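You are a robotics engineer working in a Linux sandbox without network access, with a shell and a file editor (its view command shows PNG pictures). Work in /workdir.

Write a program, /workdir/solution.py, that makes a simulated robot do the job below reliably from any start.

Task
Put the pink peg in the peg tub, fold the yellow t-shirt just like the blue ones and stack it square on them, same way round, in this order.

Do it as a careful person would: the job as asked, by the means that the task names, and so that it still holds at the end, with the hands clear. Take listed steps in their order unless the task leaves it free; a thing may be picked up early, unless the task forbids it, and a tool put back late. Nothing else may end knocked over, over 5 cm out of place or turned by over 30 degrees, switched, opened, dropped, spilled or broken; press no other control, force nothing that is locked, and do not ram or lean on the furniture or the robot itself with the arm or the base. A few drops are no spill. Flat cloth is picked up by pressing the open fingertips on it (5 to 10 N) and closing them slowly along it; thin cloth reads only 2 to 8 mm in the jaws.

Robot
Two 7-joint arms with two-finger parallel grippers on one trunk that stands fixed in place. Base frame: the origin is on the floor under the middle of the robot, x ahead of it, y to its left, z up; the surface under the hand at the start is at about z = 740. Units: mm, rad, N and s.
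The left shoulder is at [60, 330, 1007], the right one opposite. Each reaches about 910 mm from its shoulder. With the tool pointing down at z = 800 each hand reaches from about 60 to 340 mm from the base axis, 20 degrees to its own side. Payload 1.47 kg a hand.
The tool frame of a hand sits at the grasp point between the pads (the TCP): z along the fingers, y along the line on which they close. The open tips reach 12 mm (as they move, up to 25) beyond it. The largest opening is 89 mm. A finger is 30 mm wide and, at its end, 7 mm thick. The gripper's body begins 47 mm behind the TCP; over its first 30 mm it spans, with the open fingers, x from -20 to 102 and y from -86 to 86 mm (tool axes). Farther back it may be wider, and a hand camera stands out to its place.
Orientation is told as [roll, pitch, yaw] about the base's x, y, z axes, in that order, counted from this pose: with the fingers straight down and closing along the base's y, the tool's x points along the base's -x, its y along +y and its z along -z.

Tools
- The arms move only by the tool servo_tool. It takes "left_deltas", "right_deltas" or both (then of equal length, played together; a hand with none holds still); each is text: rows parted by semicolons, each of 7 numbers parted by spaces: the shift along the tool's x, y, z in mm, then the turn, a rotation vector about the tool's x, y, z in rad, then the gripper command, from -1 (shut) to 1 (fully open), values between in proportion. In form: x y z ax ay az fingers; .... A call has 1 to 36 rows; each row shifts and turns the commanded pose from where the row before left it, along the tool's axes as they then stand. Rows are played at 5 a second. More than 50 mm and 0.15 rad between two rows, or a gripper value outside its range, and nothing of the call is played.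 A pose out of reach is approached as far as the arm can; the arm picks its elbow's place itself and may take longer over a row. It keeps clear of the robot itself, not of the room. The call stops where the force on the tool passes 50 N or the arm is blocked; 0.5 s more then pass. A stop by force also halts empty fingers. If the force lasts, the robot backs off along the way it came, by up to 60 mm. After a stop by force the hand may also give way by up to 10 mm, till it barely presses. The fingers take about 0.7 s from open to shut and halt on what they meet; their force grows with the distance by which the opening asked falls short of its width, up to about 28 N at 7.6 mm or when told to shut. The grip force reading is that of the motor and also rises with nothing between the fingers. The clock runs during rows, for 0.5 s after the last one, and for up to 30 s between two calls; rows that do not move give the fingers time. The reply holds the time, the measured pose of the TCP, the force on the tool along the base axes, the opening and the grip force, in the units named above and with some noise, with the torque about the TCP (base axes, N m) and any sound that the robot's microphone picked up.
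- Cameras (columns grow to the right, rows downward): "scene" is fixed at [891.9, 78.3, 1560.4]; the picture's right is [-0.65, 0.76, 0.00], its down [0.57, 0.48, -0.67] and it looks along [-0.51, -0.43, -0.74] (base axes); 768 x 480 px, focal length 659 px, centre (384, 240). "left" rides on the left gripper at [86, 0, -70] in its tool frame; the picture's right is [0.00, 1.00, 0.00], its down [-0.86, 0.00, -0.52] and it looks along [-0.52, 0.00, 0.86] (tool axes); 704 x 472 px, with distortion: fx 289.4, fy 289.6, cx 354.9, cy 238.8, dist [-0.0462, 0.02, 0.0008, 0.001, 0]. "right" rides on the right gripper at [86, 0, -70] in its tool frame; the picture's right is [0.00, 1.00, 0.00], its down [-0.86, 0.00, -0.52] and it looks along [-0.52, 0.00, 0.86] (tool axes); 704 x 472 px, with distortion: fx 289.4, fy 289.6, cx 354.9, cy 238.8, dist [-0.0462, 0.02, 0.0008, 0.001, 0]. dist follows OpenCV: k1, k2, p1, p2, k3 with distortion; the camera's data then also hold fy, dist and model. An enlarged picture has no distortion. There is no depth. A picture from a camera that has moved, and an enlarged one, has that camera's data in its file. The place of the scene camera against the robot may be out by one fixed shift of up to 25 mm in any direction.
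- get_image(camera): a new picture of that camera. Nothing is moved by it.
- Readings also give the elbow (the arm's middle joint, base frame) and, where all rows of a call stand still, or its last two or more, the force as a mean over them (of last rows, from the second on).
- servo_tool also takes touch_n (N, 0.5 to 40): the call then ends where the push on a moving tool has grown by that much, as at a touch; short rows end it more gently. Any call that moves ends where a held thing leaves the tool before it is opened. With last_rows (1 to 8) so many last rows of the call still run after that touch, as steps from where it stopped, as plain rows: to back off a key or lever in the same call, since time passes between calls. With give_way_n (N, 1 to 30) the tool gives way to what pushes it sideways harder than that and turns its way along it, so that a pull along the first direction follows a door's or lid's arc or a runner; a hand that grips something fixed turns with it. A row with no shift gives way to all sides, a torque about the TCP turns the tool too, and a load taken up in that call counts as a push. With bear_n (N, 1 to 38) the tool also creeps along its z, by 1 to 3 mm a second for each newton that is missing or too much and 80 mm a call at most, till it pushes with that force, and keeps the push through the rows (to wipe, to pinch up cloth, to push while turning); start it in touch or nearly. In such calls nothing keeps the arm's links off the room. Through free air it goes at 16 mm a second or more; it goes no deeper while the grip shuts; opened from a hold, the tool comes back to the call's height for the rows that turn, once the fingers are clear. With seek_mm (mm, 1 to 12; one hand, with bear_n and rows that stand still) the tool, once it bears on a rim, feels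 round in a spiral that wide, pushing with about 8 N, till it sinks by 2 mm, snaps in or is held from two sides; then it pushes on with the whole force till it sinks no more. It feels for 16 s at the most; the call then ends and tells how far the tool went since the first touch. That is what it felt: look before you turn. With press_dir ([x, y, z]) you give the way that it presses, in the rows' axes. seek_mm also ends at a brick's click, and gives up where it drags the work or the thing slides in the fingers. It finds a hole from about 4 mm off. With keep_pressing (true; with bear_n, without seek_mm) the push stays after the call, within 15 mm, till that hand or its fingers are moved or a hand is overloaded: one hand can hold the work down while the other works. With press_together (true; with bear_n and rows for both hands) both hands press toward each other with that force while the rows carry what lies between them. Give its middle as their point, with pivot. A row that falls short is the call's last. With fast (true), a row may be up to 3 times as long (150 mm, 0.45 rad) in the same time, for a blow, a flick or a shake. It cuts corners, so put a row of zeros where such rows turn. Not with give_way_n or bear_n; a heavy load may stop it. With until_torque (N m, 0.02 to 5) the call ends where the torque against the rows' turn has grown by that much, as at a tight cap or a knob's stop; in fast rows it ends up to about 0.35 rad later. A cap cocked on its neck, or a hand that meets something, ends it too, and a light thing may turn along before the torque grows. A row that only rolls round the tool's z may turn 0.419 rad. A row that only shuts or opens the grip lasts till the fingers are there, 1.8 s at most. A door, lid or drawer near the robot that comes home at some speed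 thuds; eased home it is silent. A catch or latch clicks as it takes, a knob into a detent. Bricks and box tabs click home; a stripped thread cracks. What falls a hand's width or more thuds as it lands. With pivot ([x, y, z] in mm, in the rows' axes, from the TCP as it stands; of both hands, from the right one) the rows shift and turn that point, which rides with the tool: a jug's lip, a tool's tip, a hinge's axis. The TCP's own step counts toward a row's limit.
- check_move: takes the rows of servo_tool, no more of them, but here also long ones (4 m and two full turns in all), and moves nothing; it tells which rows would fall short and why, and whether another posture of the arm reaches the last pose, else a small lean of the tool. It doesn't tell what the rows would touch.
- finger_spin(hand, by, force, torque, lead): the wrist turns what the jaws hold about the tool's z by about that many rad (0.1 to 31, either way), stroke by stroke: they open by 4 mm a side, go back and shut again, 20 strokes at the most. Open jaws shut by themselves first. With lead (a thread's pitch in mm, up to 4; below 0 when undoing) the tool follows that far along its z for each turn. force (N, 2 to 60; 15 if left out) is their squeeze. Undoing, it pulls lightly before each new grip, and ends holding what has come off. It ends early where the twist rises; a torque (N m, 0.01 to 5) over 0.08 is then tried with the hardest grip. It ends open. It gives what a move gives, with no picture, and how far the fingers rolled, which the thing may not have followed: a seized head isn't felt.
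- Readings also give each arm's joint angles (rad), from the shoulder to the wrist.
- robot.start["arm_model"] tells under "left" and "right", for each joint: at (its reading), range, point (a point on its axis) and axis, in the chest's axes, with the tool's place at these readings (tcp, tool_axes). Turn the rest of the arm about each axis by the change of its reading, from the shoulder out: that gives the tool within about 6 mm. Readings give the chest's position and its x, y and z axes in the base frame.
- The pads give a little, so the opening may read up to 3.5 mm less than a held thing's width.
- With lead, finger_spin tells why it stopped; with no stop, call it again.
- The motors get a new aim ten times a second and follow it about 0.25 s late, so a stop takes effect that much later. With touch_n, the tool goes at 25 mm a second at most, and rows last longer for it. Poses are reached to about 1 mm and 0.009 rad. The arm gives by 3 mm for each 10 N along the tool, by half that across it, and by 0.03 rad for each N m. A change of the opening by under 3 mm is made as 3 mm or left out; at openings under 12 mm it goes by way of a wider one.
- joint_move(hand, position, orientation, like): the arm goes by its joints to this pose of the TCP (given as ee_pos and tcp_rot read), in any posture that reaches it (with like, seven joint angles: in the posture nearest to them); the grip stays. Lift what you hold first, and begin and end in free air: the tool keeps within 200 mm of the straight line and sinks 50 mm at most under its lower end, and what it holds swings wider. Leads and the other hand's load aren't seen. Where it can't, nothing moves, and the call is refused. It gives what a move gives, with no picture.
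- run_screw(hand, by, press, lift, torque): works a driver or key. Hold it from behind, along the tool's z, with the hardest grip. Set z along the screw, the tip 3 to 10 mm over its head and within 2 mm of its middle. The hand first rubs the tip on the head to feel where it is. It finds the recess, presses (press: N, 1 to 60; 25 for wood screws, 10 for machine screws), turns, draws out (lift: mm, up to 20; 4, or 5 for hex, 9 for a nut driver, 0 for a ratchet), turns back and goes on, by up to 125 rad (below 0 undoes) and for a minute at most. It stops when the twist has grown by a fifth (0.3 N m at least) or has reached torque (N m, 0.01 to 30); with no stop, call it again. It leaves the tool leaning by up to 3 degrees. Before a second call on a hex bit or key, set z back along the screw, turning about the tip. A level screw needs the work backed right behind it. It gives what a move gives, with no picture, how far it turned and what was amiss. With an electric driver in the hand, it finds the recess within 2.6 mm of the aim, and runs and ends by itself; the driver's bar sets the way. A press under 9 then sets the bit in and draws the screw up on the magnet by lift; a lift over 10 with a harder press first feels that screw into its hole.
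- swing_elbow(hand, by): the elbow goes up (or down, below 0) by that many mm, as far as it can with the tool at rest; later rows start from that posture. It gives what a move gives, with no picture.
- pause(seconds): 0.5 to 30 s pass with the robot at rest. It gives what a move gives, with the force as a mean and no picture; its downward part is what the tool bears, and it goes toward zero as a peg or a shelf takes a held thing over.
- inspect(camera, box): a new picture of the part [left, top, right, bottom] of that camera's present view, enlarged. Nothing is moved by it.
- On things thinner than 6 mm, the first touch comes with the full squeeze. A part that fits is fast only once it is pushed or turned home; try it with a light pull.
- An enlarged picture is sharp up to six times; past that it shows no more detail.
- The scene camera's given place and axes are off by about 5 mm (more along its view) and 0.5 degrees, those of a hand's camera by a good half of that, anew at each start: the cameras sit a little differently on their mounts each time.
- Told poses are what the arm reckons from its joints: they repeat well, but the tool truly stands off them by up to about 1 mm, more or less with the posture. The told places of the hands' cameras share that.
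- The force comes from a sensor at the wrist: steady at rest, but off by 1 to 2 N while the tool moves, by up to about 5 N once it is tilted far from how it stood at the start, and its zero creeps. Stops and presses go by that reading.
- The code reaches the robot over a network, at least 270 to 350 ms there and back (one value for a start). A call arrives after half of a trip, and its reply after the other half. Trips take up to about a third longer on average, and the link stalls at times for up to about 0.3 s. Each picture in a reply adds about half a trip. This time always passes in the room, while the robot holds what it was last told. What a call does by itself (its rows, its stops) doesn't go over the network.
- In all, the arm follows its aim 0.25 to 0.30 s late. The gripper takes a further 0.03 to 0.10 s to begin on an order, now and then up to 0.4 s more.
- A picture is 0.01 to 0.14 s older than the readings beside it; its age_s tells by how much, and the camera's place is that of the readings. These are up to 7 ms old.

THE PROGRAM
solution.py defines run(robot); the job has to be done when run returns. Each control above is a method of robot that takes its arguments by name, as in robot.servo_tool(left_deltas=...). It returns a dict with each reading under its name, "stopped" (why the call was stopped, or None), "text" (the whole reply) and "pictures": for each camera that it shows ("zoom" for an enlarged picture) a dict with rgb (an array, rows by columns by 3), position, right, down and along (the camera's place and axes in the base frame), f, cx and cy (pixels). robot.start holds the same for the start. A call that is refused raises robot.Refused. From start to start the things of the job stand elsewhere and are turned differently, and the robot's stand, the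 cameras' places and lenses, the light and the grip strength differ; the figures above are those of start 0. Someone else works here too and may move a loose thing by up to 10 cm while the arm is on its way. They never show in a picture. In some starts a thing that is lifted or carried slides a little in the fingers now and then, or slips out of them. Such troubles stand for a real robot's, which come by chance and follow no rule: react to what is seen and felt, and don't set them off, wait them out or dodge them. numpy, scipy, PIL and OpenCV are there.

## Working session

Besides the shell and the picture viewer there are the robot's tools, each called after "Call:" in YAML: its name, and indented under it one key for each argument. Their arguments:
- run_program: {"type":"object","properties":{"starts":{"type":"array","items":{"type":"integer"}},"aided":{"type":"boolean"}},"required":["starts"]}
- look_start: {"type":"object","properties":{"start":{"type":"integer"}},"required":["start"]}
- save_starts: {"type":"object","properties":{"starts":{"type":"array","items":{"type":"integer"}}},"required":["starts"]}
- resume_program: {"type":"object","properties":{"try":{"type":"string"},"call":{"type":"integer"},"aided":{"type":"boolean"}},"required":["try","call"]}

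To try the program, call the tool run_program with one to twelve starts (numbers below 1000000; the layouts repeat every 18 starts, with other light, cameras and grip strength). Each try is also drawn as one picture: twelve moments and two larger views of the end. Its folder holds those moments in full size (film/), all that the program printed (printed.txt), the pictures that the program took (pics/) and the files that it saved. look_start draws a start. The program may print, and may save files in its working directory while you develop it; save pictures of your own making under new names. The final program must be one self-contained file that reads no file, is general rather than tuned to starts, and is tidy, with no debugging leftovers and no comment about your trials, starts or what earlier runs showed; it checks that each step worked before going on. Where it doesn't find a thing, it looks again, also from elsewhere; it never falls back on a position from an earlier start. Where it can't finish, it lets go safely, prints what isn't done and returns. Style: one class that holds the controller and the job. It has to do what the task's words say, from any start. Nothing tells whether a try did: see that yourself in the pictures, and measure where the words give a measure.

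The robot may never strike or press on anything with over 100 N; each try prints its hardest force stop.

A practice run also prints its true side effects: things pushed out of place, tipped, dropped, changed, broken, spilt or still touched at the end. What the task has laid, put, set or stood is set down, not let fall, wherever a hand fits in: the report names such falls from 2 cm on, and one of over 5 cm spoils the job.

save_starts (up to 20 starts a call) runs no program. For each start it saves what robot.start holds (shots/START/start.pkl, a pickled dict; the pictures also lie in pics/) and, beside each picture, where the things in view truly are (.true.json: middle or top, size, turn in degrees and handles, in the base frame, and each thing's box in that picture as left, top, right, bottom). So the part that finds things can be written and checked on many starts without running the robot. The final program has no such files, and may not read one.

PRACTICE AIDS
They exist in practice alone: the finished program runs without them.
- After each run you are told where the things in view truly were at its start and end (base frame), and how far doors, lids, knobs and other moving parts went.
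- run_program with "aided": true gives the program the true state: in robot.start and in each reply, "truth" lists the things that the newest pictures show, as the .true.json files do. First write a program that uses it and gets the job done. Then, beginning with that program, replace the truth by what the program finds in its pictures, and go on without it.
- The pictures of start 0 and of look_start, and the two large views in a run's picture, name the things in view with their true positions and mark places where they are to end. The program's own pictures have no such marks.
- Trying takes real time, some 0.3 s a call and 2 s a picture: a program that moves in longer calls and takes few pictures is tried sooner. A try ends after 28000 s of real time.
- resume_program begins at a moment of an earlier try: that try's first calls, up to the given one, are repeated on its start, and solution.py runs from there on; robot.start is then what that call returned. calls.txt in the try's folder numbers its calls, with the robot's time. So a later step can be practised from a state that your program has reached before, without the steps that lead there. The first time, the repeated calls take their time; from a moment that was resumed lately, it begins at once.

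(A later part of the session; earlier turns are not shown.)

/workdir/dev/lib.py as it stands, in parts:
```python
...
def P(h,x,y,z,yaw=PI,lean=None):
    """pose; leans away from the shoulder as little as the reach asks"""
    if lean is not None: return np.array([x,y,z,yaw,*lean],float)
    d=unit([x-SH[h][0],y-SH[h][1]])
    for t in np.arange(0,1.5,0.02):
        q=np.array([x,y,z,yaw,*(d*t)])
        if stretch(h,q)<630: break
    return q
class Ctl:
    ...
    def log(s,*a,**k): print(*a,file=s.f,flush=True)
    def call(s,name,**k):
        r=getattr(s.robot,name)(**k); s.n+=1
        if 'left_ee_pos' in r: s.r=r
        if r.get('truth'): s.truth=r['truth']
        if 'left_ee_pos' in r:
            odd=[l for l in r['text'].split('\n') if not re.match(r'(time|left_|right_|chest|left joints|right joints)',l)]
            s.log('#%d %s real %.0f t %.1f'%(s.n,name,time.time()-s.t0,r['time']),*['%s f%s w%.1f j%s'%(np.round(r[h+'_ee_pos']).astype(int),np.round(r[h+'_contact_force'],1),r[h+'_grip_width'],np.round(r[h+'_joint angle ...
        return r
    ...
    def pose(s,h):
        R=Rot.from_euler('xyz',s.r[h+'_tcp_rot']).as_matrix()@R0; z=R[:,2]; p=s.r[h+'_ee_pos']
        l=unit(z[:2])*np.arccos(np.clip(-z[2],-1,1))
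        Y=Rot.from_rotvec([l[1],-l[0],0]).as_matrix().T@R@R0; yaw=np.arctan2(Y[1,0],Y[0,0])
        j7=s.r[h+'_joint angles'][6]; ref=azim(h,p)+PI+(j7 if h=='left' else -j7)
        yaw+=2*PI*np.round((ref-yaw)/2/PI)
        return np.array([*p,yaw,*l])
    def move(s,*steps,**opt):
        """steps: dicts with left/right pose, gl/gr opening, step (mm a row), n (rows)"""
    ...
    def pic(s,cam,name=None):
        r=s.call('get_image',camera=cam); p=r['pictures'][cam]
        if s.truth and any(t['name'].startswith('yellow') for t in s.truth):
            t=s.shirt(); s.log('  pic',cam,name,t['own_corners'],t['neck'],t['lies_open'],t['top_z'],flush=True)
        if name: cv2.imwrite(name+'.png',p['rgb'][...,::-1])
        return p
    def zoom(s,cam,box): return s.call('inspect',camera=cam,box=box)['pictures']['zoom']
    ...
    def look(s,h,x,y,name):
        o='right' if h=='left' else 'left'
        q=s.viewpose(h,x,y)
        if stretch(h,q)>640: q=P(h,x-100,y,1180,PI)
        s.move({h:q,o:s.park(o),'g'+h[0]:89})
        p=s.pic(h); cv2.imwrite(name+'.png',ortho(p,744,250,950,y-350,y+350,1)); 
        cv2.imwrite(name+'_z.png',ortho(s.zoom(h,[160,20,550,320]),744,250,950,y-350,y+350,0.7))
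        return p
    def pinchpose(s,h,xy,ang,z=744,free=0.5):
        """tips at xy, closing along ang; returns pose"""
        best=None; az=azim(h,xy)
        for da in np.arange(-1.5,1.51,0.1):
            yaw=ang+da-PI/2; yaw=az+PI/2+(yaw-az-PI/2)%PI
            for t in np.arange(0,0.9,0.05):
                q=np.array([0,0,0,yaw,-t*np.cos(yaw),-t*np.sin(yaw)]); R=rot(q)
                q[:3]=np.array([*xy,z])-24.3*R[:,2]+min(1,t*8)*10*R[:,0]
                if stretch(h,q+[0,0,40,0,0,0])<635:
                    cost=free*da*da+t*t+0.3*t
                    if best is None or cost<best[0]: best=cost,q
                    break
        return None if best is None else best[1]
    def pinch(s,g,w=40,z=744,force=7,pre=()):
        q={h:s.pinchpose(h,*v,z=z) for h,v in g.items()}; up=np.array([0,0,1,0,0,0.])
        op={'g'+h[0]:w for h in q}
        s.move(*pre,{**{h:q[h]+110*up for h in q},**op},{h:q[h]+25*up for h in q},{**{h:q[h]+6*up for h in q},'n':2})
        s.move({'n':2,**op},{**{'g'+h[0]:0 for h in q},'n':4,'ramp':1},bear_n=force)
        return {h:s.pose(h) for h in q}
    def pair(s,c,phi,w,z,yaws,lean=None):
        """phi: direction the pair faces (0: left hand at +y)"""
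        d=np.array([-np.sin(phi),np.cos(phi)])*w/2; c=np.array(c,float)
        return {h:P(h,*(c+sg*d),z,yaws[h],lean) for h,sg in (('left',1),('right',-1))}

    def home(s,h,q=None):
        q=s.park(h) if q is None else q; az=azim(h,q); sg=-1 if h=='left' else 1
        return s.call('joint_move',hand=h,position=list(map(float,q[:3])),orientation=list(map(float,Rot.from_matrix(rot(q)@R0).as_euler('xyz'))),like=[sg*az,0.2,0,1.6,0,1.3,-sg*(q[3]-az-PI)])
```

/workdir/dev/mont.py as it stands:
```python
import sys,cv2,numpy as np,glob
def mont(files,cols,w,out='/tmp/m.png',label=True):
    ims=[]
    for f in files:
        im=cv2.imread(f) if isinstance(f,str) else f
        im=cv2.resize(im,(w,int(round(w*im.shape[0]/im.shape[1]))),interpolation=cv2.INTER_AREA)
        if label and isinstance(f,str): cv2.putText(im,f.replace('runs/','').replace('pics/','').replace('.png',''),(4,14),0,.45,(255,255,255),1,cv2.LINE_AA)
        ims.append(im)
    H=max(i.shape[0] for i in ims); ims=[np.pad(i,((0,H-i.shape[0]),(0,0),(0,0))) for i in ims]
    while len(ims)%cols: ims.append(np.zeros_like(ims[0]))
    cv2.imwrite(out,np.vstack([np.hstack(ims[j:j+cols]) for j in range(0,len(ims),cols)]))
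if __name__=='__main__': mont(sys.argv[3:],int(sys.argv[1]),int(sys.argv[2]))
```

View /tmp/m.png

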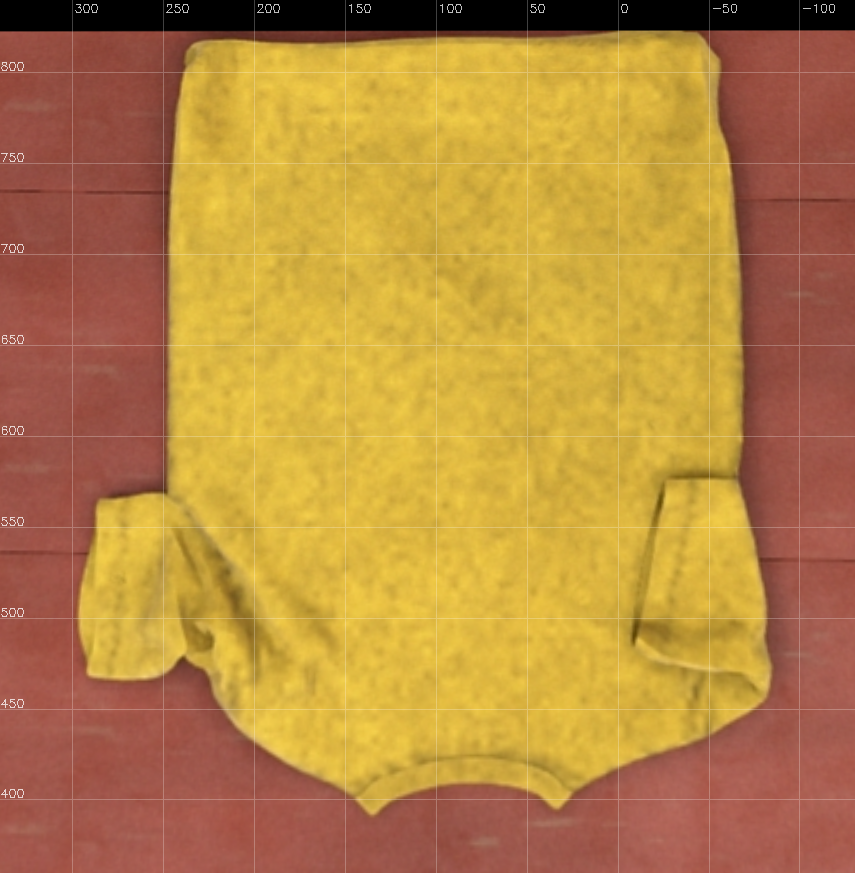

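```bash
cd /workdir; cat >> dev/lib.py <<'E'
    def arc(s,q,moves,n=6,end=12,hs=1.0):
        """moves: hand -> xy shift; half-ellipse over"""
        out=[]
        for a in np.linspace(0,1,n+1)[1:]:
            k={}
            for h,d in moves.items():
                d=np.array(d,float); r=np.linalg.norm(d)/2
                k[h]=q[h]+[*(d*(0.5*a+0.5*(1-np.cos(PI*a))/2)),hs*r*np.sin(PI*a)*0.9+end*a,0,0,0]
            out.append(k)
        return out
E
cat > solution.py <<'E'
import sys; sys.path.insert(0,'/workdir/dev')
from lib import *
L,R='left','right'
up=np.array([0,0,1,0,0,0.])
def run(robot):
    c=Ctl(robot)
    q=c.pinch({L:((785,232),PI/2),R:((495,282),PI/2)},pre=[{L:P(L,700,330,1000),R:P(R,470,-50,1000)}])
    c.move({h:q[h]+25*up for h in q}); c.zoom(L,[255,200,455,400]); c.zoom(R,[255,200,455,400])
    c.move(*c.arc(q,{L:(0,-96),R:(15,-205)}))
    c.pic('scene')
    e={h:c.pose(h) for h in q}
    c.move({'gl':30,'gr':30},{h:e[h]+100*up for h in q},{R:P(R,480,-100,950)})
    c.look(L,660,88,'a')
    q=c.pinch({R:((785,-48),PI/2),L:((485,-72),PI/2)},pre=[{L:P(L,470,100,1000),R:P(R,700,-150,1000)}])
    c.move(*c.arc(q,{R:(0,82),L:(0,128)}))
    e={h:c.pose(h) for h in q}
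    c.move({'gl':30,'gr':30},{h:e[h]+100*up for h in q},{R:P(R,650,-200,950)})
    c.look(L,660,88,'b')
E
```

```text
(no output)
```

Call:
resume_program:
  try: "006_start12"
  call: 43
  aided: true

```text
start 12: the program ran to its end; ended at 158 s after 18 calls; force stops 0; side effects: none; picture: runs/007_start12/film.png
truly, at the start (base frame, mm): pink peg middle [665.0, -254.0, 748.0], turned 80.0 degrees; tee peg tub top [665.0, -395.0, 744.0], turned -90.0 degrees; yellow t-shirt middle [575.0, 43.0, 774.0], its own corners (two of the hem, then the upper outer ends) [[511.0, 17.0, 742.0], [563.0, 38.0, 741.0], [637.0, -33.0, 741.0], [489.0, 96.0, 745.0]], the middle of its top edge [661.0, 73.0, 742.0], 21% lying open; folded blue t-shirt middle [483.0, -333.0, 771.0], turned -89.0 degrees; folded blue t-shirt middle [481.0, -330.0, 750.0], turned -91.0 degrees
truly, at the end (base frame, mm): pink peg middle [665.0, -254.0, 748.0], turned 80.0 degrees; tee peg tub top [665.0, -395.0, 744.0], turned -90.0 degrees; yellow t-shirt middle [603.0, 70.0, 746.0], its own corners (two of the hem, then the upper outer ends) [[793.0, 131.0, 756.0], [804.0, -37.0, 741.0], [483.0, -20.0, 761.0], [507.0, 96.0, 761.0]], the middle of its top edge [409.0, 80.0, 742.0], 68% lying open; folded blue t-shirt middle [483.0, -333.0, 771.0], turned -89.0 degrees; folded blue t-shirt middle [481.0, -330.0, 750.0], turned -91.0 degrees; peg tub middle [665.0, -395.0, 757.0], turned -90.0 degrees
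```

```bash
cd /workdir; d=$(ls -d runs/* | tail -1); echo $d; cat $d/log.txt | cut -c1-200; tail -1 $d/calls.txt; python3 dev/mont.py 2 800 $d/a_z.png $d/b_z.png $(ls $d/pics/*zoom.png | head -2)
```

```text
runs/007_start12
#1 servo_tool real 11 t 116.6 [792 230 777] f[-0.3  0.1 -0.1] w40.5 j[-0.2  1.3  0.9  0.5] [501 283 777] f[0.2 0.1 0.1] w39.9 j[0.9 1.2 0.3 0.9] 
#2 servo_tool real 79 t 127.7 [794 229 769] f[-0.7 -1.6  6.9] w3.9 j[-0.2  1.3  0.9  0.5] [506 284 769] f[-0.1 -1.1  7.1] w2.1 j[0.9 1.2 0.3 0.9] 
#3 servo_tool real 87 t 129.0 [794 230 788] f[ 0.  -0.2  0.1] w3.9 j[-0.2  1.3  0.9  0.5] [505 284 787] f[0.3 0.3 0.1] w2.1 j[0.9 1.2 0.3 0.9] 
#6 servo_tool real 117 t 133.1 [795 133 782] f[-0.4 -0.1  0.5] w3.9 j[0.1 1.4 0.9 0.4] [521  80 781] f[ 0.3 -0.1 -0.2] w2.1 j[0.5 0.6 0.3 0.8] 
  pic scene None [[798.0, 137.0, 750.0], [804.0, -37.0, 741.0], [483.0, -20.0, 761.0], [507.0, 97.0, 761.0]] [409.0, 80.0, 742.0] 0.68 778.0
#8 servo_tool real 132 t 135.9 [792 133 848] f[ 0.  -0.1 -0.3] w30.0 j[0.2 1.4 0.8 0.4] [520  80 881] f[0.5 0.  0. ] w30.0 j[0.4 0.5 0.4 0.7] ['left hand out of reach, approached as far as the arm can
#9 servo_tool real 136 t 140.2 [ 596   89 1199] f[ 0.  -0.3  0.1] w88.8 j[-0.2  0.4  1.   0.7] [ 521 -479 1000] f[ 0.3  0.3 -0.3] w30.0 j[-0.2  0.  -0.1 -0.3] 
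  pic left None [[793.0, 131.0, 756.0], [804.0, -37.0, 741.0], [483.0, -20.0, 761.0], [507.0, 96.0, 761.0]] [409.0, 80.0, 742.0] 0.68 771.0
#12 servo_tool real 142 t 145.9 [484 -66 884] f[ 0.2 -0.2 -0.2] w40.5 j[0.  0.7 1.  1.1] [789 -51 882] f[0.7 0.5 0.2] w39.9 j[0.4 1.  0.1 0.5] ['left hand out of reach, approached as far as the arm ca
#13 servo_tool real 144 t 148.9 [484 -66 870] f[ 0.   0.  -0.1] w0.0 j[0.  0.7 0.9 1.1] [794 -51 868] f[0.8 0.6 0.2] w0.0 j[0.4 1.1 0.1 0.5] 
#14 servo_tool real 147 t 151.1 [485 -29 924] f[ 0.   0.  -0.1] w0.0 j[-0.1  0.5  1.   1. ] [793 -33 898] f[0.6 0.1 0. ] w0.0 j[0.4 1.2 0.  0.5] ['right hand out of reach, approached as far as the arm
#15 servo_tool real 148 t 152.8 [485 -28 956] f[-0.2  0.   0. ] w30.0 j[-0.1  0.5  1.   1. ] [792 -35 907] f[1.  0.2 0.1] w30.0 j[ 0.4  1.2 -0.1  0.5] ['right hand out of reach, approached as far as t
#16 servo_tool real 151 t 157.0 [ 597   88 1200] f[-0.4 -0.2 -0.1] w88.8 j[-0.2  0.4  1.   0.7] [ 520 -478  999] f[0.1 0.4 0.2] w30.0 j[-0.1  0.  -0.2 -0.3] 
  pic left None [[793.0, 131.0, 756.0], [804.0, -37.0, 741.0], [483.0, -20.0, 761.0], [507.0, 96.0, 761.0]] [409.0, 80.0, 742.0] 0.68 771.0
61 158.0 s inspect
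```

View /tmp/m.png

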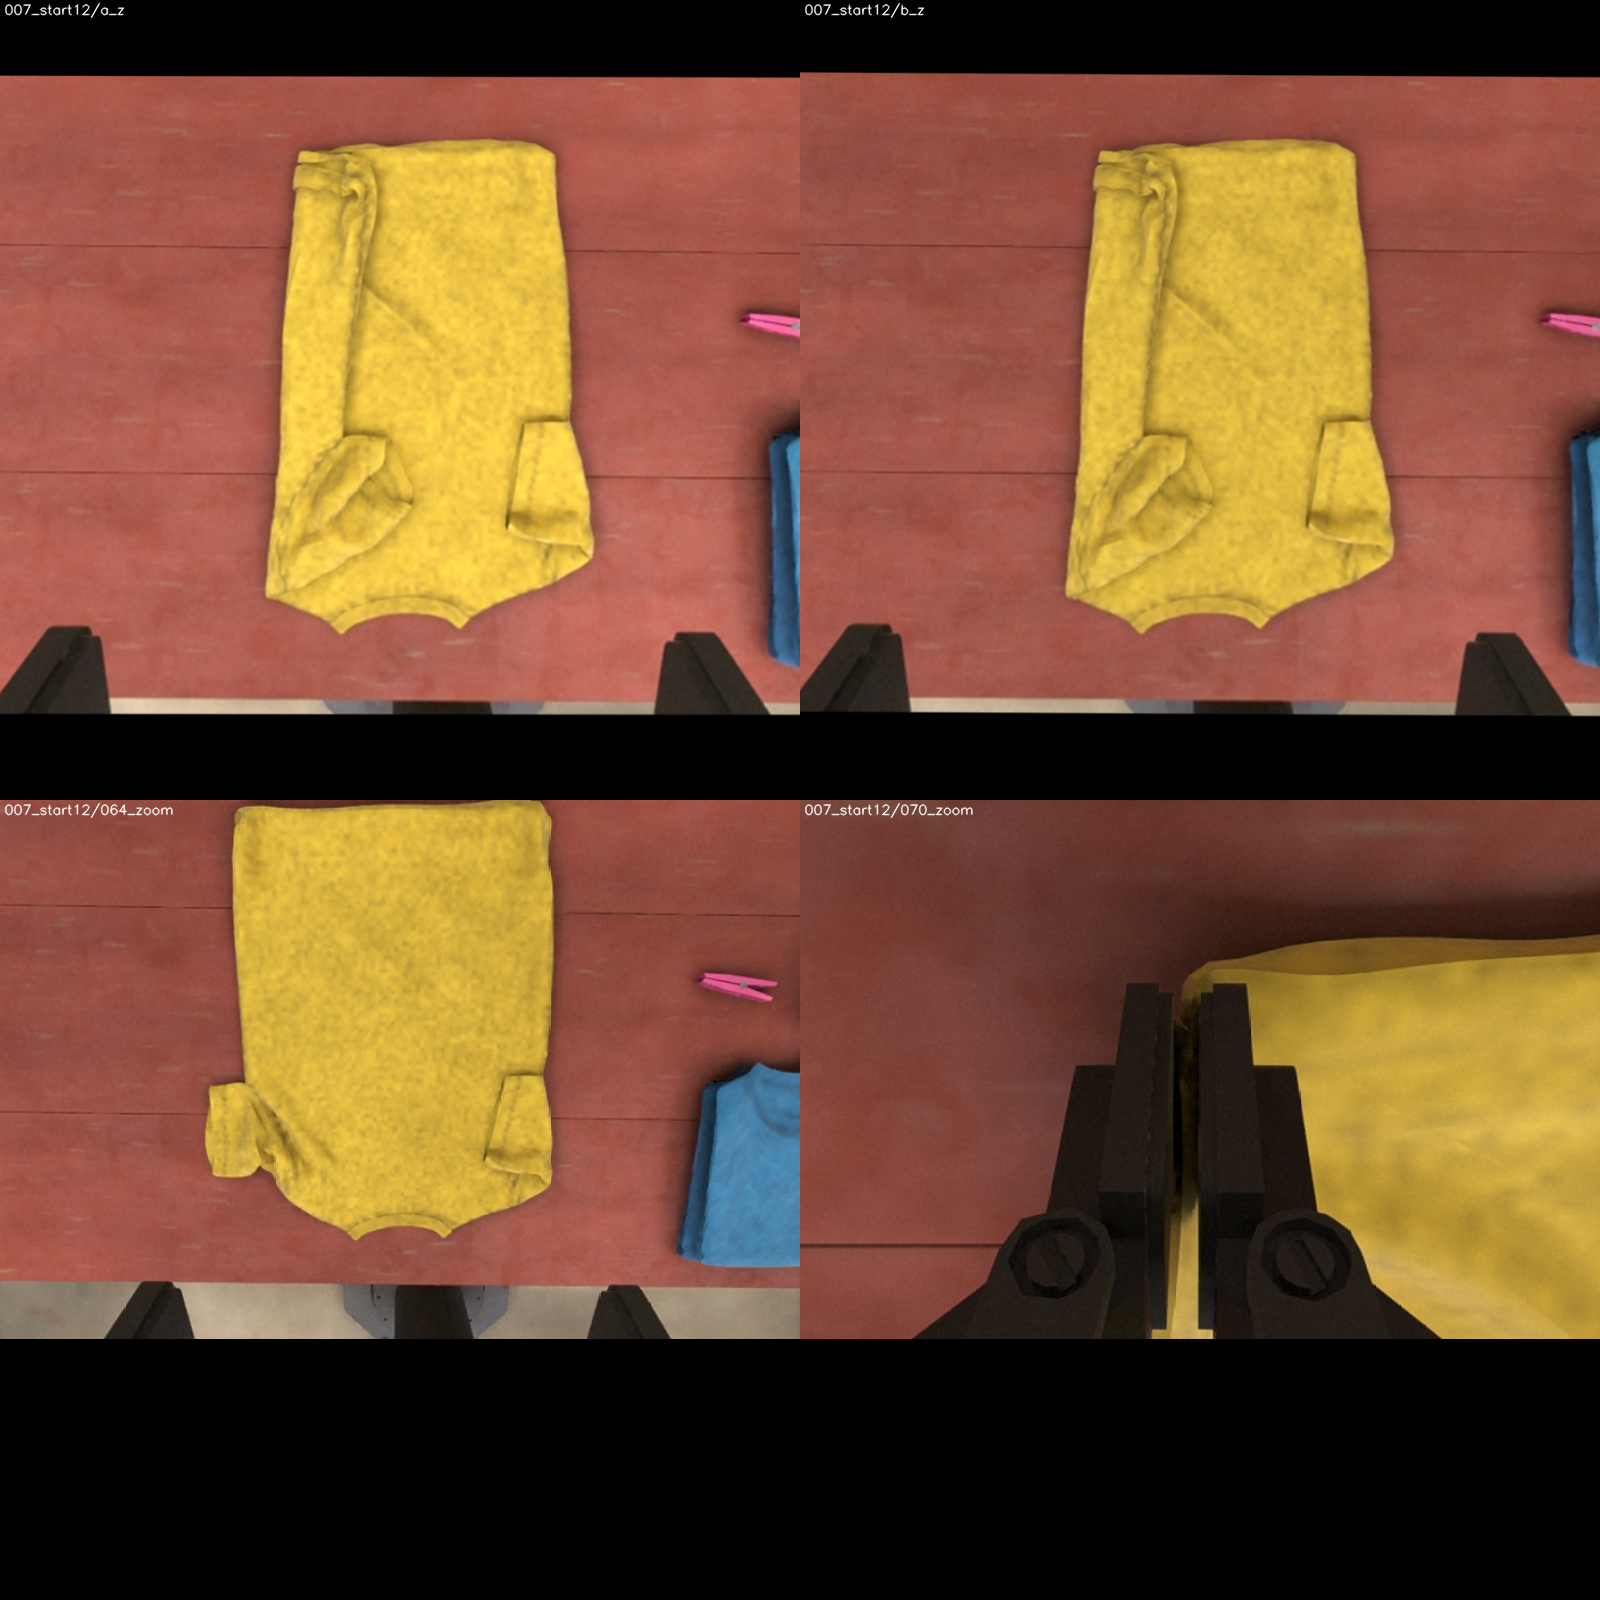

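```bash
cd /workdir; python3 - <<'E'
s=open('dev/lib.py').read()
s=s.replace("[o[:90] for o in odd]","[re.sub('out of reach, approached as far as the arm can|the force on the tool changed.*','',o)[:150] for o in odd]")
s=s.replace("q+[0,0,40,0,0,0])<635","q+[0,0,70,0,0,0])<632")
s=s.replace("{**{h:q[h]+110*up for h in q},**op}","{**{h:q[h]+70*up for h in q},**op}")
open('dev/lib.py','w').write(s)
E
cat > solution.py <<'E'
import sys; sys.path.insert(0,'/workdir/dev')
from lib import *
L,R='left','right'
up=np.array([0,0,1,0,0,0.])
def run(robot):
    c=Ctl(robot); c.home(L)
    q=c.pinch({L:((790,-50),PI/2),R:((505,-22),PI/2)},w=34,force=5,pre=[{L:P(L,700,100,1000),R:P(R,500,-200,900)}])
    c.move(*c.arc(q,{L:(0,86),R:(5,118)},hs=0.8))
    e={h:c.pose(h) for h in q}
    c.move({'gl':30,'gr':30},{h:e[h]+60*up for h in q},{R:P(R,500,-200,950),L:P(L,700,100,950)})
    c.look(L,660,88,'b')
    q=c.pinch({L:((800,150),0),R:((800,15),0)},pre=[{L:P(L,650,200,950),R:P(R,650,-100,950)}])
    c.pic('scene')
    c.move(*c.arc(q,{L:(-375,0),R:(-375,0)},n=10,hs=0.9,end=16))
    c.pic('scene')
    e={h:c.pose(h) for h in q}
    c.move({'gl':30,'gr':30},{h:e[h]+100*up for h in q})
    c.look(L,600,88,'c')
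E
```

```text
(no output)
```

Call:
resume_program:
  try: "007_start12"
  call: 61
  aided: true

```text
start 12: the program ran to its end; ended at 210 s after 17 calls; force stops 0; side effects: none; picture: runs/008_start12/film.png
truly, at the start (base frame, mm): pink peg middle [665.0, -254.0, 748.0], turned 80.0 degrees; tee peg tub top [665.0, -395.0, 744.0], turned -90.0 degrees; yellow t-shirt middle [575.0, 43.0, 774.0], its own corners (two of the hem, then the upper outer ends) [[511.0, 17.0, 742.0], [563.0, 38.0, 741.0], [637.0, -33.0, 741.0], [489.0, 96.0, 745.0]], the middle of its top edge [661.0, 73.0, 742.0], 21% lying open; folded blue t-shirt middle [483.0, -333.0, 771.0], turned -89.0 degrees; folded blue t-shirt middle [481.0, -330.0, 750.0], turned -91.0 degrees
truly, at the end (base frame, mm): pink peg middle [665.0, -254.0, 748.0], turned 80.0 degrees; tee peg tub top [665.0, -395.0, 744.0], turned -90.0 degrees; yellow t-shirt middle [505.0, 91.0, 755.0], its own corners (two of the hem, then the upper outer ends) [[378.0, 100.0, 747.0], [375.0, 16.0, 748.0], [491.0, 97.0, 760.0], [519.0, 97.0, 747.0]], the middle of its top edge [429.0, 76.0, 743.0], 28% lying open; folded blue t-shirt middle [483.0, -333.0, 771.0], turned -89.0 degrees; folded blue t-shirt middle [481.0, -330.0, 750.0], turned -91.0 degrees; peg tub middle [665.0, -395.0, 757.0], turned -90.0 degrees
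```

```bash
cd /workdir; d=$(ls -d runs/* | tail -1); echo $d; cat $d/log.txt | cut -c1-300; tail -1 $d/calls.txt; python3 dev/mont.py 2 700 $d/b_z.png $d/c_z.png $(ls $d/pics/*scene.png | tail -2)
```

```text
runs/008_start12
#1 joint_move real 3 t 158.5 [ 519  480 1000] f[ 0.4 -0.2 -0.2] w88.8 j[-0.3  0.   0.  -0.3] [ 518 -467  980] f[-0.1  0.3  0. ] w30.0 j[-0.5  0.   0.2 -0.3] 
#2 servo_tool real 14 t 163.7 [785 -49 772] f[-0.3 -0.4  0.3] w33.9 j[0.5 1.2 0.1 0.6] [505 -24 773] f[0.2 0.3 0.1] w33.9 j[0.1 0.6 0.5 0.9] 
#3 servo_tool real 68 t 172.0 [790 -50 771] f[-0.9  1.   5.2] w3.3 j[0.5 1.3 0.1 0.5] [506 -24 769] f[ 0.3 -0.9  5.2] w6.3 j[0.2 0.6 0.5 0.9] 
#4 servo_tool real 83 t 174.7 [788  37 779] f[-0.4 -0.5  0.2] w2.7 j[0.2 1.1 0.3 0.6] [510  94 778] f[ 0.1 -0.1  0.4] w3.6 j[0.4 0.8 0.5 1. ] 
#5 servo_tool real 94 t 178.7 [701  99 949] f[-0.2 -0.3 -0.3] w30.0 j[0.1 0.9 0.4 0.5] [ 500 -199  950] f[0.2 0.2 0. ] w29.7 j[-0.2 -0.   0.5  0.3] 
#6 servo_tool real 95 t 181.1 [ 596   89 1201] f[-0.3  0.2 -0.2] w88.8 j[0.1 0.3 0.5 0.6] [ 519 -481  999] f[ 0.3  0.1 -0.5] w29.7 j[-0.5  0.   0.1 -0.3] 
  pic left None [[795.0, 123.0, 755.0], [828.0, 20.0, 763.0], [480.0, 98.0, 765.0], [507.0, 98.0, 749.0]] [412.0, 75.0, 742.0] 0.51 786.0
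#9 servo_tool real 105 t 187.6 [801 151 778] f[-0.3 -0.4 -0.4] w39.9 j[-0.1  1.2  0.6 -0.8] [798  12 776] f[-0.2  0.  -0.1] w39.6 j[ 0.1  1.3  0.6 -0.4] 
#10 servo_tool real 156 t 196.2 [804 146 772] f[-2.4 -0.6  8.1] w4.8 j[-0.1  1.3  0.6 -0.9] [803  18 772] f[-2.1  0.8  7.8] w3.6 j[ 0.2  1.4  0.6 -0.5] 
  pic scene None [[812.0, 121.0, 752.0], [820.0, 35.0, 755.0], [500.0, 99.0, 765.0], [525.0, 98.0, 748.0]] [428.0, 75.0, 742.0] 0.5 788.0
#12 servo_tool real 192 t 201.4 [428 145 781] f[ 0.7 -0.5  1.4] w4.5 j[-0.7  0.3  1.2 -1.2] [426  15 783] f[0.1 0.3 1.2] w3.3 j[0.5 0.4 0.2 0. ] 
  pic scene None [[434.0, 120.0, 762.0], [444.0, 33.0, 766.0], [489.0, 96.0, 759.0], [518.0, 96.0, 747.0]] [428.0, 75.0, 743.0] 0.24 785.0
#14 servo_tool real 214 t 204.4 [428 145 881] f[ 0.2  0.  -0.5] w29.7 j[-2.   0.3  2.4 -0.8] [427  16 883] f[ 0.2  0.1 -0.5] w30.3 j[-0.6  0.1  1.3 -0.1] 
#15 servo_tool real 218 t 208.1 [ 536   89 1200] f[ 0.  -0.3 -0.2] w88.5 j[-2.1 -0.1  2.6  0.5] [ 521 -480 1001] f[-0.2  0.1 -0.6] w30.3 j[-1.7  0.3  1.5 -0.1] 
  pic left None [[378.0, 100.0, 747.0], [375.0, 16.0, 748.0], [491.0, 97.0, 760.0], [519.0, 97.0, 747.0]] [429.0, 76.0, 743.0] 0.28 782.0
78 209.2 s inspect
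```

View /tmp/m.png

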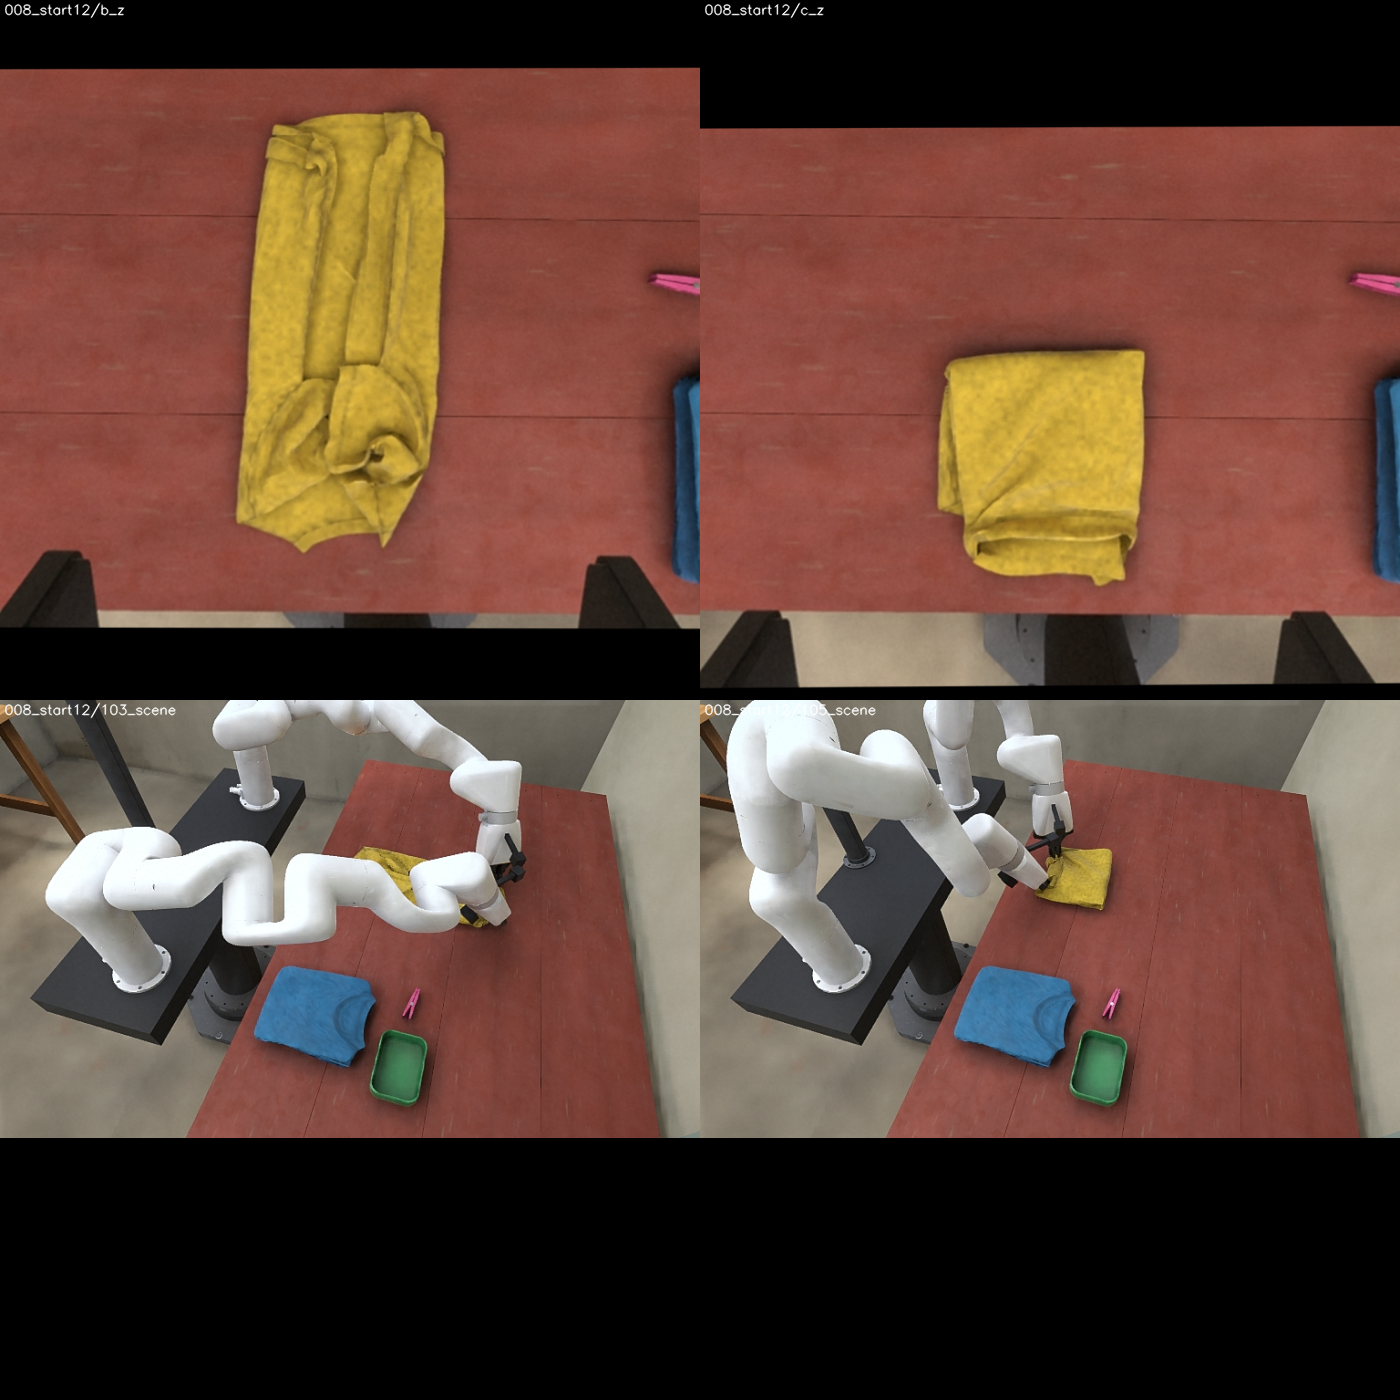

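```bash
cd /workdir; cat > solution.py <<'E'
import sys; sys.path.insert(0,'/workdir/dev')
from lib import *
L,R='left','right'
up=np.array([0,0,1,0,0,0.])
def run(robot):
    c=Ctl(robot); c.home(R); c.home(L)
    xy=np.array([588,92.]); q=c.pinchpose(R,xy,0,z=744,free=50); c.log(q)
    c.move({R:q+100*up,'gr':60},{R:q+30*up})
    c.move({R:q-5*up,'step':5},touch_n=5)
    c.move({'gr':0,'n':1},bear_n=7)
    q=c.pose(R)
    c.move({R:q+[-60,0,130,0,0,0],'step':30},{R:q+[-90,0,290,0,0,0],'step':30})
    c.pic('scene'); c.pic(L)
    Q=lambda x,z:np.array([x,-333,z,q[3],0,0])
    c.move({R:Q(590,1060)},{R:Q(590,1020),'step':20})
    c.pic('scene')
    c.move({R:Q(420,850),'step':20},{R:Q(385,818),'step':15})
    c.pic('scene')
    c.move({'gr':40},{R:Q(380,920)})
    c.look(R,540,-333,'a'); c.pic('scene')
E
```

```text
(no output)
```

Call:
resume_program:
  try: "008_start12"
  call: 78
  aided: true

```text
start 12: the program ran to its end; ended at 248 s after 17 calls; force stops 0; side effects: none; picture: runs/009_start12/film.png
truly, at the start (base frame, mm): pink peg middle [665.0, -254.0, 748.0], turned 80.0 degrees; tee peg tub top [665.0, -395.0, 744.0], turned -90.0 degrees; yellow t-shirt middle [575.0, 43.0, 774.0], its own corners (two of the hem, then the upper outer ends) [[511.0, 17.0, 742.0], [563.0, 38.0, 741.0], [637.0, -33.0, 741.0], [489.0, 96.0, 745.0]], the middle of its top edge [661.0, 73.0, 742.0], 21% lying open; folded blue t-shirt middle [483.0, -333.0, 771.0], turned -89.0 degrees; folded blue t-shirt middle [481.0, -330.0, 750.0], turned -91.0 degrees
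truly, at the end (base frame, mm): pink peg middle [665.0, -254.0, 748.0], turned 80.0 degrees; tee peg tub top [665.0, -395.0, 744.0], turned -90.0 degrees; yellow t-shirt middle [464.0, -334.0, 800.0], its own corners (two of the hem, then the upper outer ends) [[575.0, -301.0, 783.0], [561.0, -397.0, 803.0], [470.0, -319.0, 796.0], [468.0, -334.0, 801.0]], the middle of its top edge [555.0, -362.0, 823.0], 25% lying open; folded blue t-shirt middle [483.0, -333.0, 771.0], turned -89.0 degrees; folded blue t-shirt middle [481.0, -330.0, 750.0], turned -91.0 degrees
```

```bash
cd /workdir; d=$(ls -d runs/* | tail -1); echo $d; cat $d/log.txt | cut -c1-300; tail -1 $d/calls.txt; python3 dev/mont.py 3 640 $(ls $d/pics/*scene.png | tail -4) $d/a_z.png $(ls $d/pics/*left.png | tail -1)
```

```text
runs/009_start12
#1 joint_move real 3 t 212.9 [ 536   89 1199] f[-0.2  0.1 -0.2] w88.5 j[-2.1 -0.1  2.6  0.5] [ 520 -480 1000] f[ 0.3  0.3 -0.2] w30.3 j[-0.5  0.   0.2 -0.3] 
#2 joint_move real 7 t 217.8 [520 480 999] f[-0.4  0.  -0.6] w88.5 j[-0.5  0.   0.1 -0.3] [ 520 -480 1000] f[ 0.4  0.  -0.2] w30.3 j[-0.5  0.   0.2 -0.3] 
[588.          92.         768.3          4.71238898  -0.
   0.        ]
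#3 servo_tool real 11 t 221.8 [ 520  480 1000] f[-0.1  0.3 -0.2] w88.5 j[-0.5  0.   0.1 -0.3] [589  92 800] f[0.5 0.8 0.5] w60.3 j[ 0.4  1.   0.5 -0.7] 
#4 servo_tool real 26 t 224.5 [ 520  480 1000] f[ 0.   0.3 -0.2] w88.5 j[-0.5  0.   0.1 -0.3] [588  93 771] f[ 0.1 -0.4  2.9] w60.9 j[ 0.4  1.   0.5 -0.7] ['stopped in row 8 (right hand): ']
#5 servo_tool real 43 t 226.3 [ 520  480 1000] f[-0.2  0.1 -0.2] w88.5 j[-0.5  0.   0.1 -0.3] [589  93 775] f[-1.4  0.   7.6] w7.2 j[ 0.4  1.   0.5 -0.7] 
#6 servo_tool real 68 t 229.6 [ 520  480 1000] f[ 0.   0.  -0.4] w88.5 j[-0.5  0.   0.1 -0.3] [ 498   93 1060] f[ 0.3  0.1 -0.7] w6.3 j[ 0.4  0.6  0.6 -0.6] 
  pic scene None [[474.0, 122.0, 809.0], [478.0, 20.0, 830.0], [483.0, 103.0, 946.0], [496.0, 91.0, 961.0]] [522.0, 72.0, 866.0] 0.11 1058.0
  pic left None [[477.0, 125.0, 808.0], [480.0, 21.0, 829.0], [484.0, 103.0, 946.0], [497.0, 91.0, 961.0]] [525.0, 73.0, 866.0] 0.11 1058.0
#9 servo_tool real 97 t 233.8 [ 520  480 1000] f[-0.1  0.  -0.2] w88.5 j[-0.5  0.   0.1 -0.3] [ 591 -333 1020] f[ 0.3  0.1 -0.3] w6.3 j[-0.3  0.2  0.4 -1.5] 
  pic scene None [[577.0, -306.0, 783.0], [573.0, -397.0, 788.0], [581.0, -321.0, 904.0], [591.0, -334.0, 920.0]] [618.0, -355.0, 826.0] 0.11 1017.0
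#11 servo_tool real 137 t 238.8 [ 520  480 1000] f[-0.1  0.2 -0.4] w88.5 j[-0.5  0.   0.1 -0.3] [ 387 -332  820] f[2.7 0.2 4.7] w6.9 j[-0.4 -0.2  0.4 -1.7] 
  pic scene None [[575.0, -301.0, 783.0], [560.0, -397.0, 804.0], [468.0, -320.0, 795.0], [465.0, -334.0, 799.0]] [550.0, -361.0, 829.0] 0.24 841.0
#13 servo_tool real 166 t 242.4 [ 520  480 1000] f[-0.2 -0.1 -0.4] w88.5 j[-0.5  0.   0.1 -0.3] [ 379 -333  918] f[ 0.   0.1 -0.2] w39.6 j[-0.3 -0.5  0.3 -1.7] 
#14 servo_tool real 170 t 245.8 [ 520  480 1000] f[ 0.  -0.1 -0.2] w88.5 j[-0.5  0.   0.1 -0.3] [ 478 -333 1199] f[ 0.5  0.1 -0.2] w88.5 j[-0.7 -0.4  0.5 -0.2] 
  pic right None [[575.0, -301.0, 783.0], [561.0, -397.0, 803.0], [470.0, -319.0, 796.0], [468.0, -334.0, 801.0]] [555.0, -362.0, 823.0] 0.25 837.0
  pic scene None [[575.0, -301.0, 783.0], [561.0, -397.0, 803.0], [470.0, -319.0, 796.0], [468.0, -334.0, 801.0]] [555.0, -362.0, 823.0] 0.25 837.0
95 247.7 s get_image
```

View /tmp/m.png

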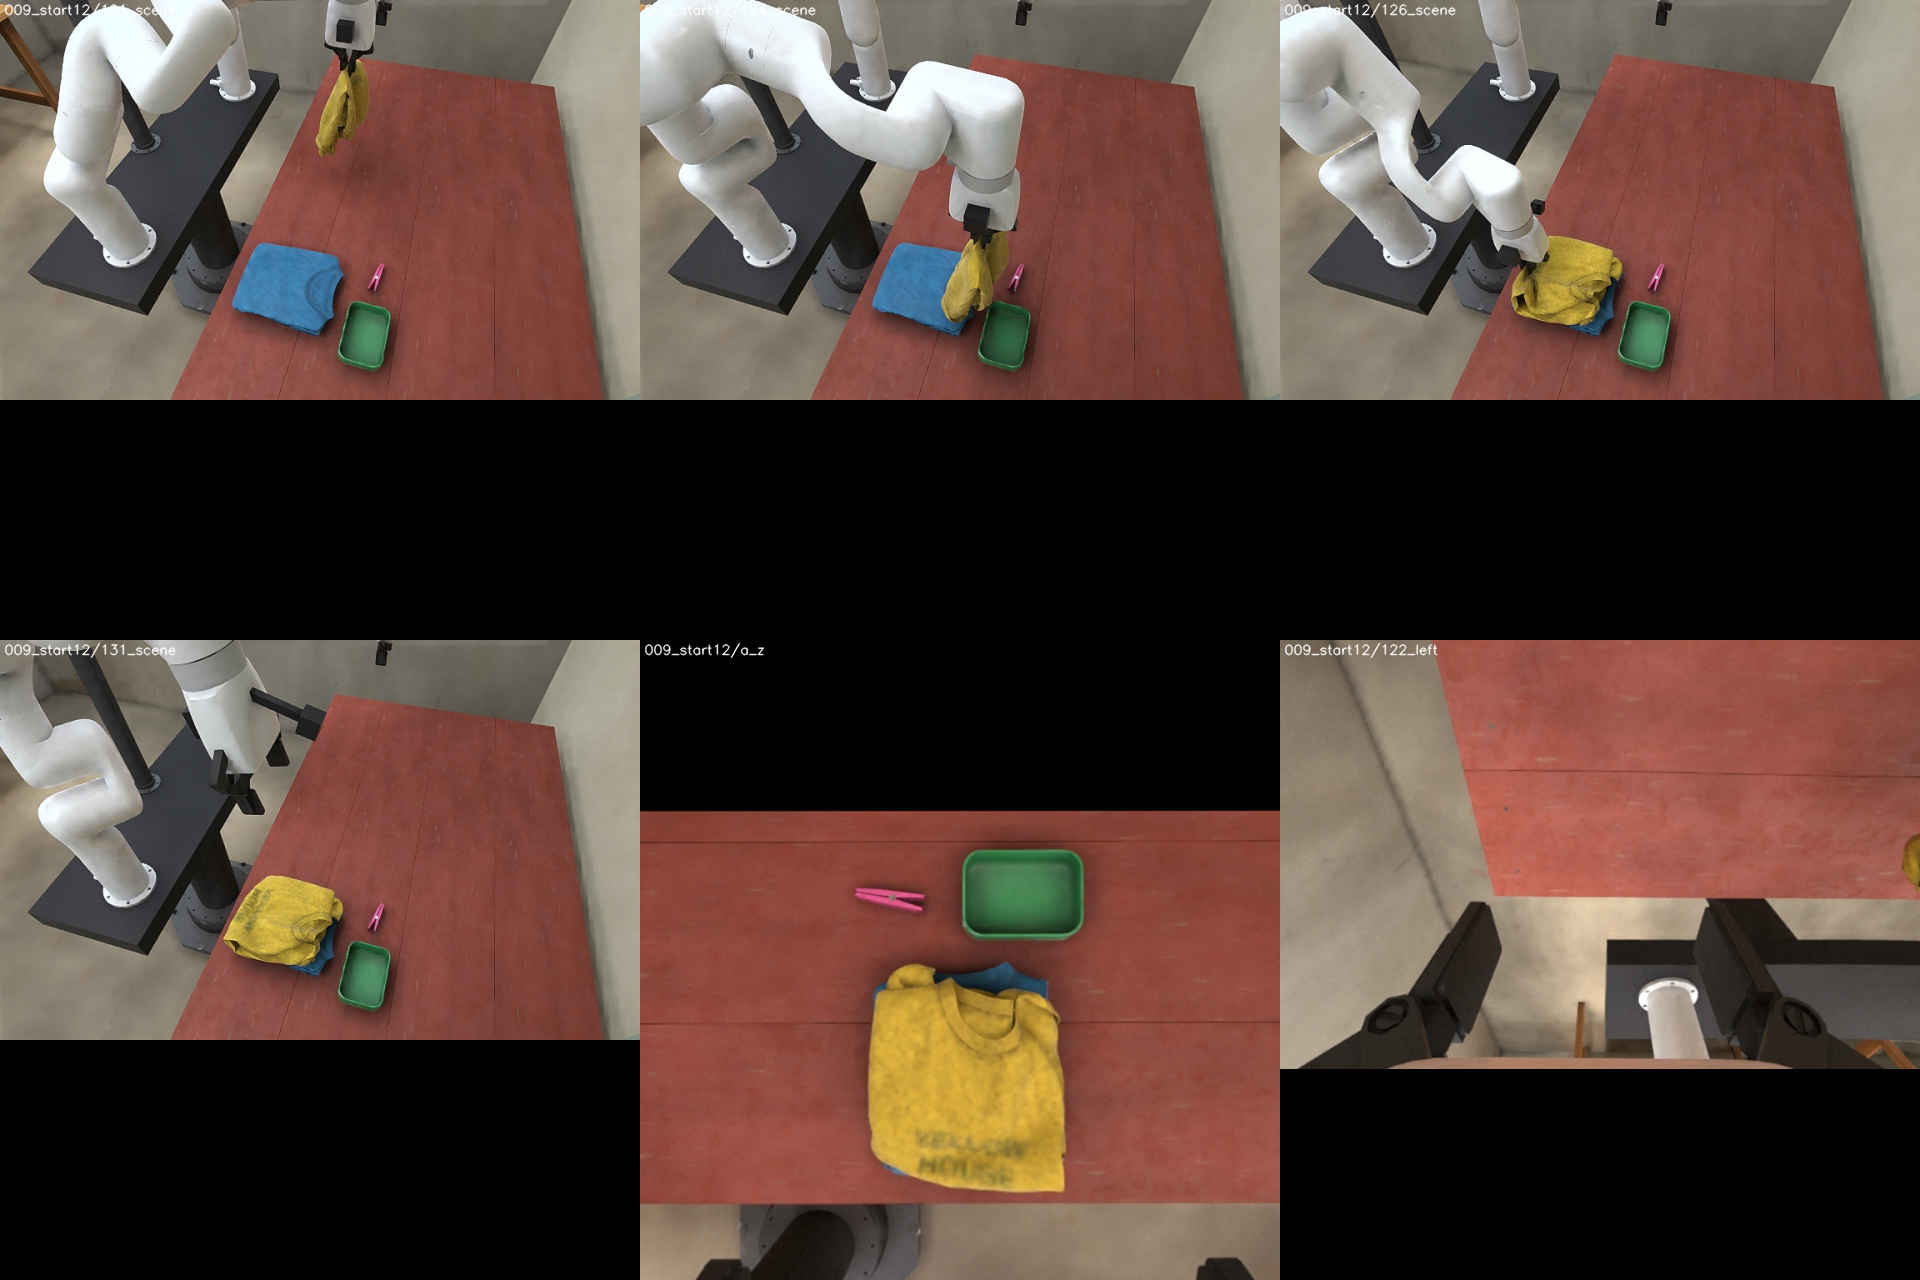

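```bash
cd /workdir; python3 - <<'E'
s=open('dev/lib.py').read()
s=s.replace("s.move({'n':2,**op},{**{'g'+h[0]:0 for h in q},'n':4,'ramp':1},bear_n=force)","s.move({'n':3,**op},{**{'g'+h[0]:0 for h in q},'n':1},bear_n=force)")
s=s.replace("q={h:s.pinchpose(h,*v,z=z) for h,v in g.items()}","q={h:s.pinchpose(h,*v[:2],z=z) for h,v in g.items()}\n        for h,v in g.items():\n            if len(v)>2: q[h][3]=v[2]\n        pass")
open('dev/lib.py','w').write(s)
E
cat > solution.py <<'E'
import sys; sys.path.insert(0,'/workdir/dev')
from lib import *
L,R='left','right'
up=np.array([0,0,1,0,0,0.])
def run(robot):
    c=Ctl(robot); c.home(R); c.home(L)
    yaws={L:1.5*PI-0.5,R:0.5*PI+0.5}
    q=c.pinch({L:((428,176),0,yaws[L]),R:((430,-6),0,yaws[R])},w=34,pre=[{L:P(L,450,220,900,yaws[L]),R:P(R,450,-50,900,yaws[R])}])
    yc=85; w=182
    F=lambda x,z,**k:{**c.pair((x,yc),0,w,z,yaws),'step':45,**k}
    c.move(F(520,950),F(600,1220))
    c.pic('scene')
    c.move(F(810,1190),F(430,820),F(375,774))
    c.pic('scene')
    c.move({'gl':34,'gr':34},F(370,900,step=49))
    c.home(R); c.look(L,630,yc,'a')
E
```

```text
(no output)
```

Call:
resume_program:
  try: "006_start12"
  call: 43
  aided: true

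```text
start 12: the program ran to its end; ended at 141 s after 13 calls; force stops 0; side effects: none; picture: runs/010_start12/film.png
truly, at the start (base frame, mm): pink peg middle [665.0, -254.0, 748.0], turned 80.0 degrees; tee peg tub top [665.0, -395.0, 744.0], turned -90.0 degrees; yellow t-shirt middle [575.0, 43.0, 774.0], its own corners (two of the hem, then the upper outer ends) [[511.0, 17.0, 742.0], [563.0, 38.0, 741.0], [637.0, -33.0, 741.0], [489.0, 96.0, 745.0]], the middle of its top edge [661.0, 73.0, 742.0], 21% lying open; folded blue t-shirt middle [483.0, -333.0, 771.0], turned -89.0 degrees; folded blue t-shirt middle [481.0, -330.0, 750.0], turned -91.0 degrees
truly, at the end (base frame, mm): pink peg middle [665.0, -254.0, 748.0], turned 80.0 degrees; tee peg tub top [665.0, -395.0, 744.0], turned -90.0 degrees; yellow t-shirt middle [544.0, 71.0, 746.0], its own corners (two of the hem, then the upper outer ends) [[766.0, 202.0, 749.0], [751.0, -51.0, 751.0], [488.0, -90.0, 742.0], [457.0, 241.0, 741.0]], the middle of its top edge [342.0, 78.0, 745.0], 81% lying open; folded blue t-shirt middle [483.0, -333.0, 771.0], turned -89.0 degrees; folded blue t-shirt middle [481.0, -330.0, 750.0], turned -91.0 degrees; peg tub middle [665.0, -395.0, 757.0], turned -90.0 degrees
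```

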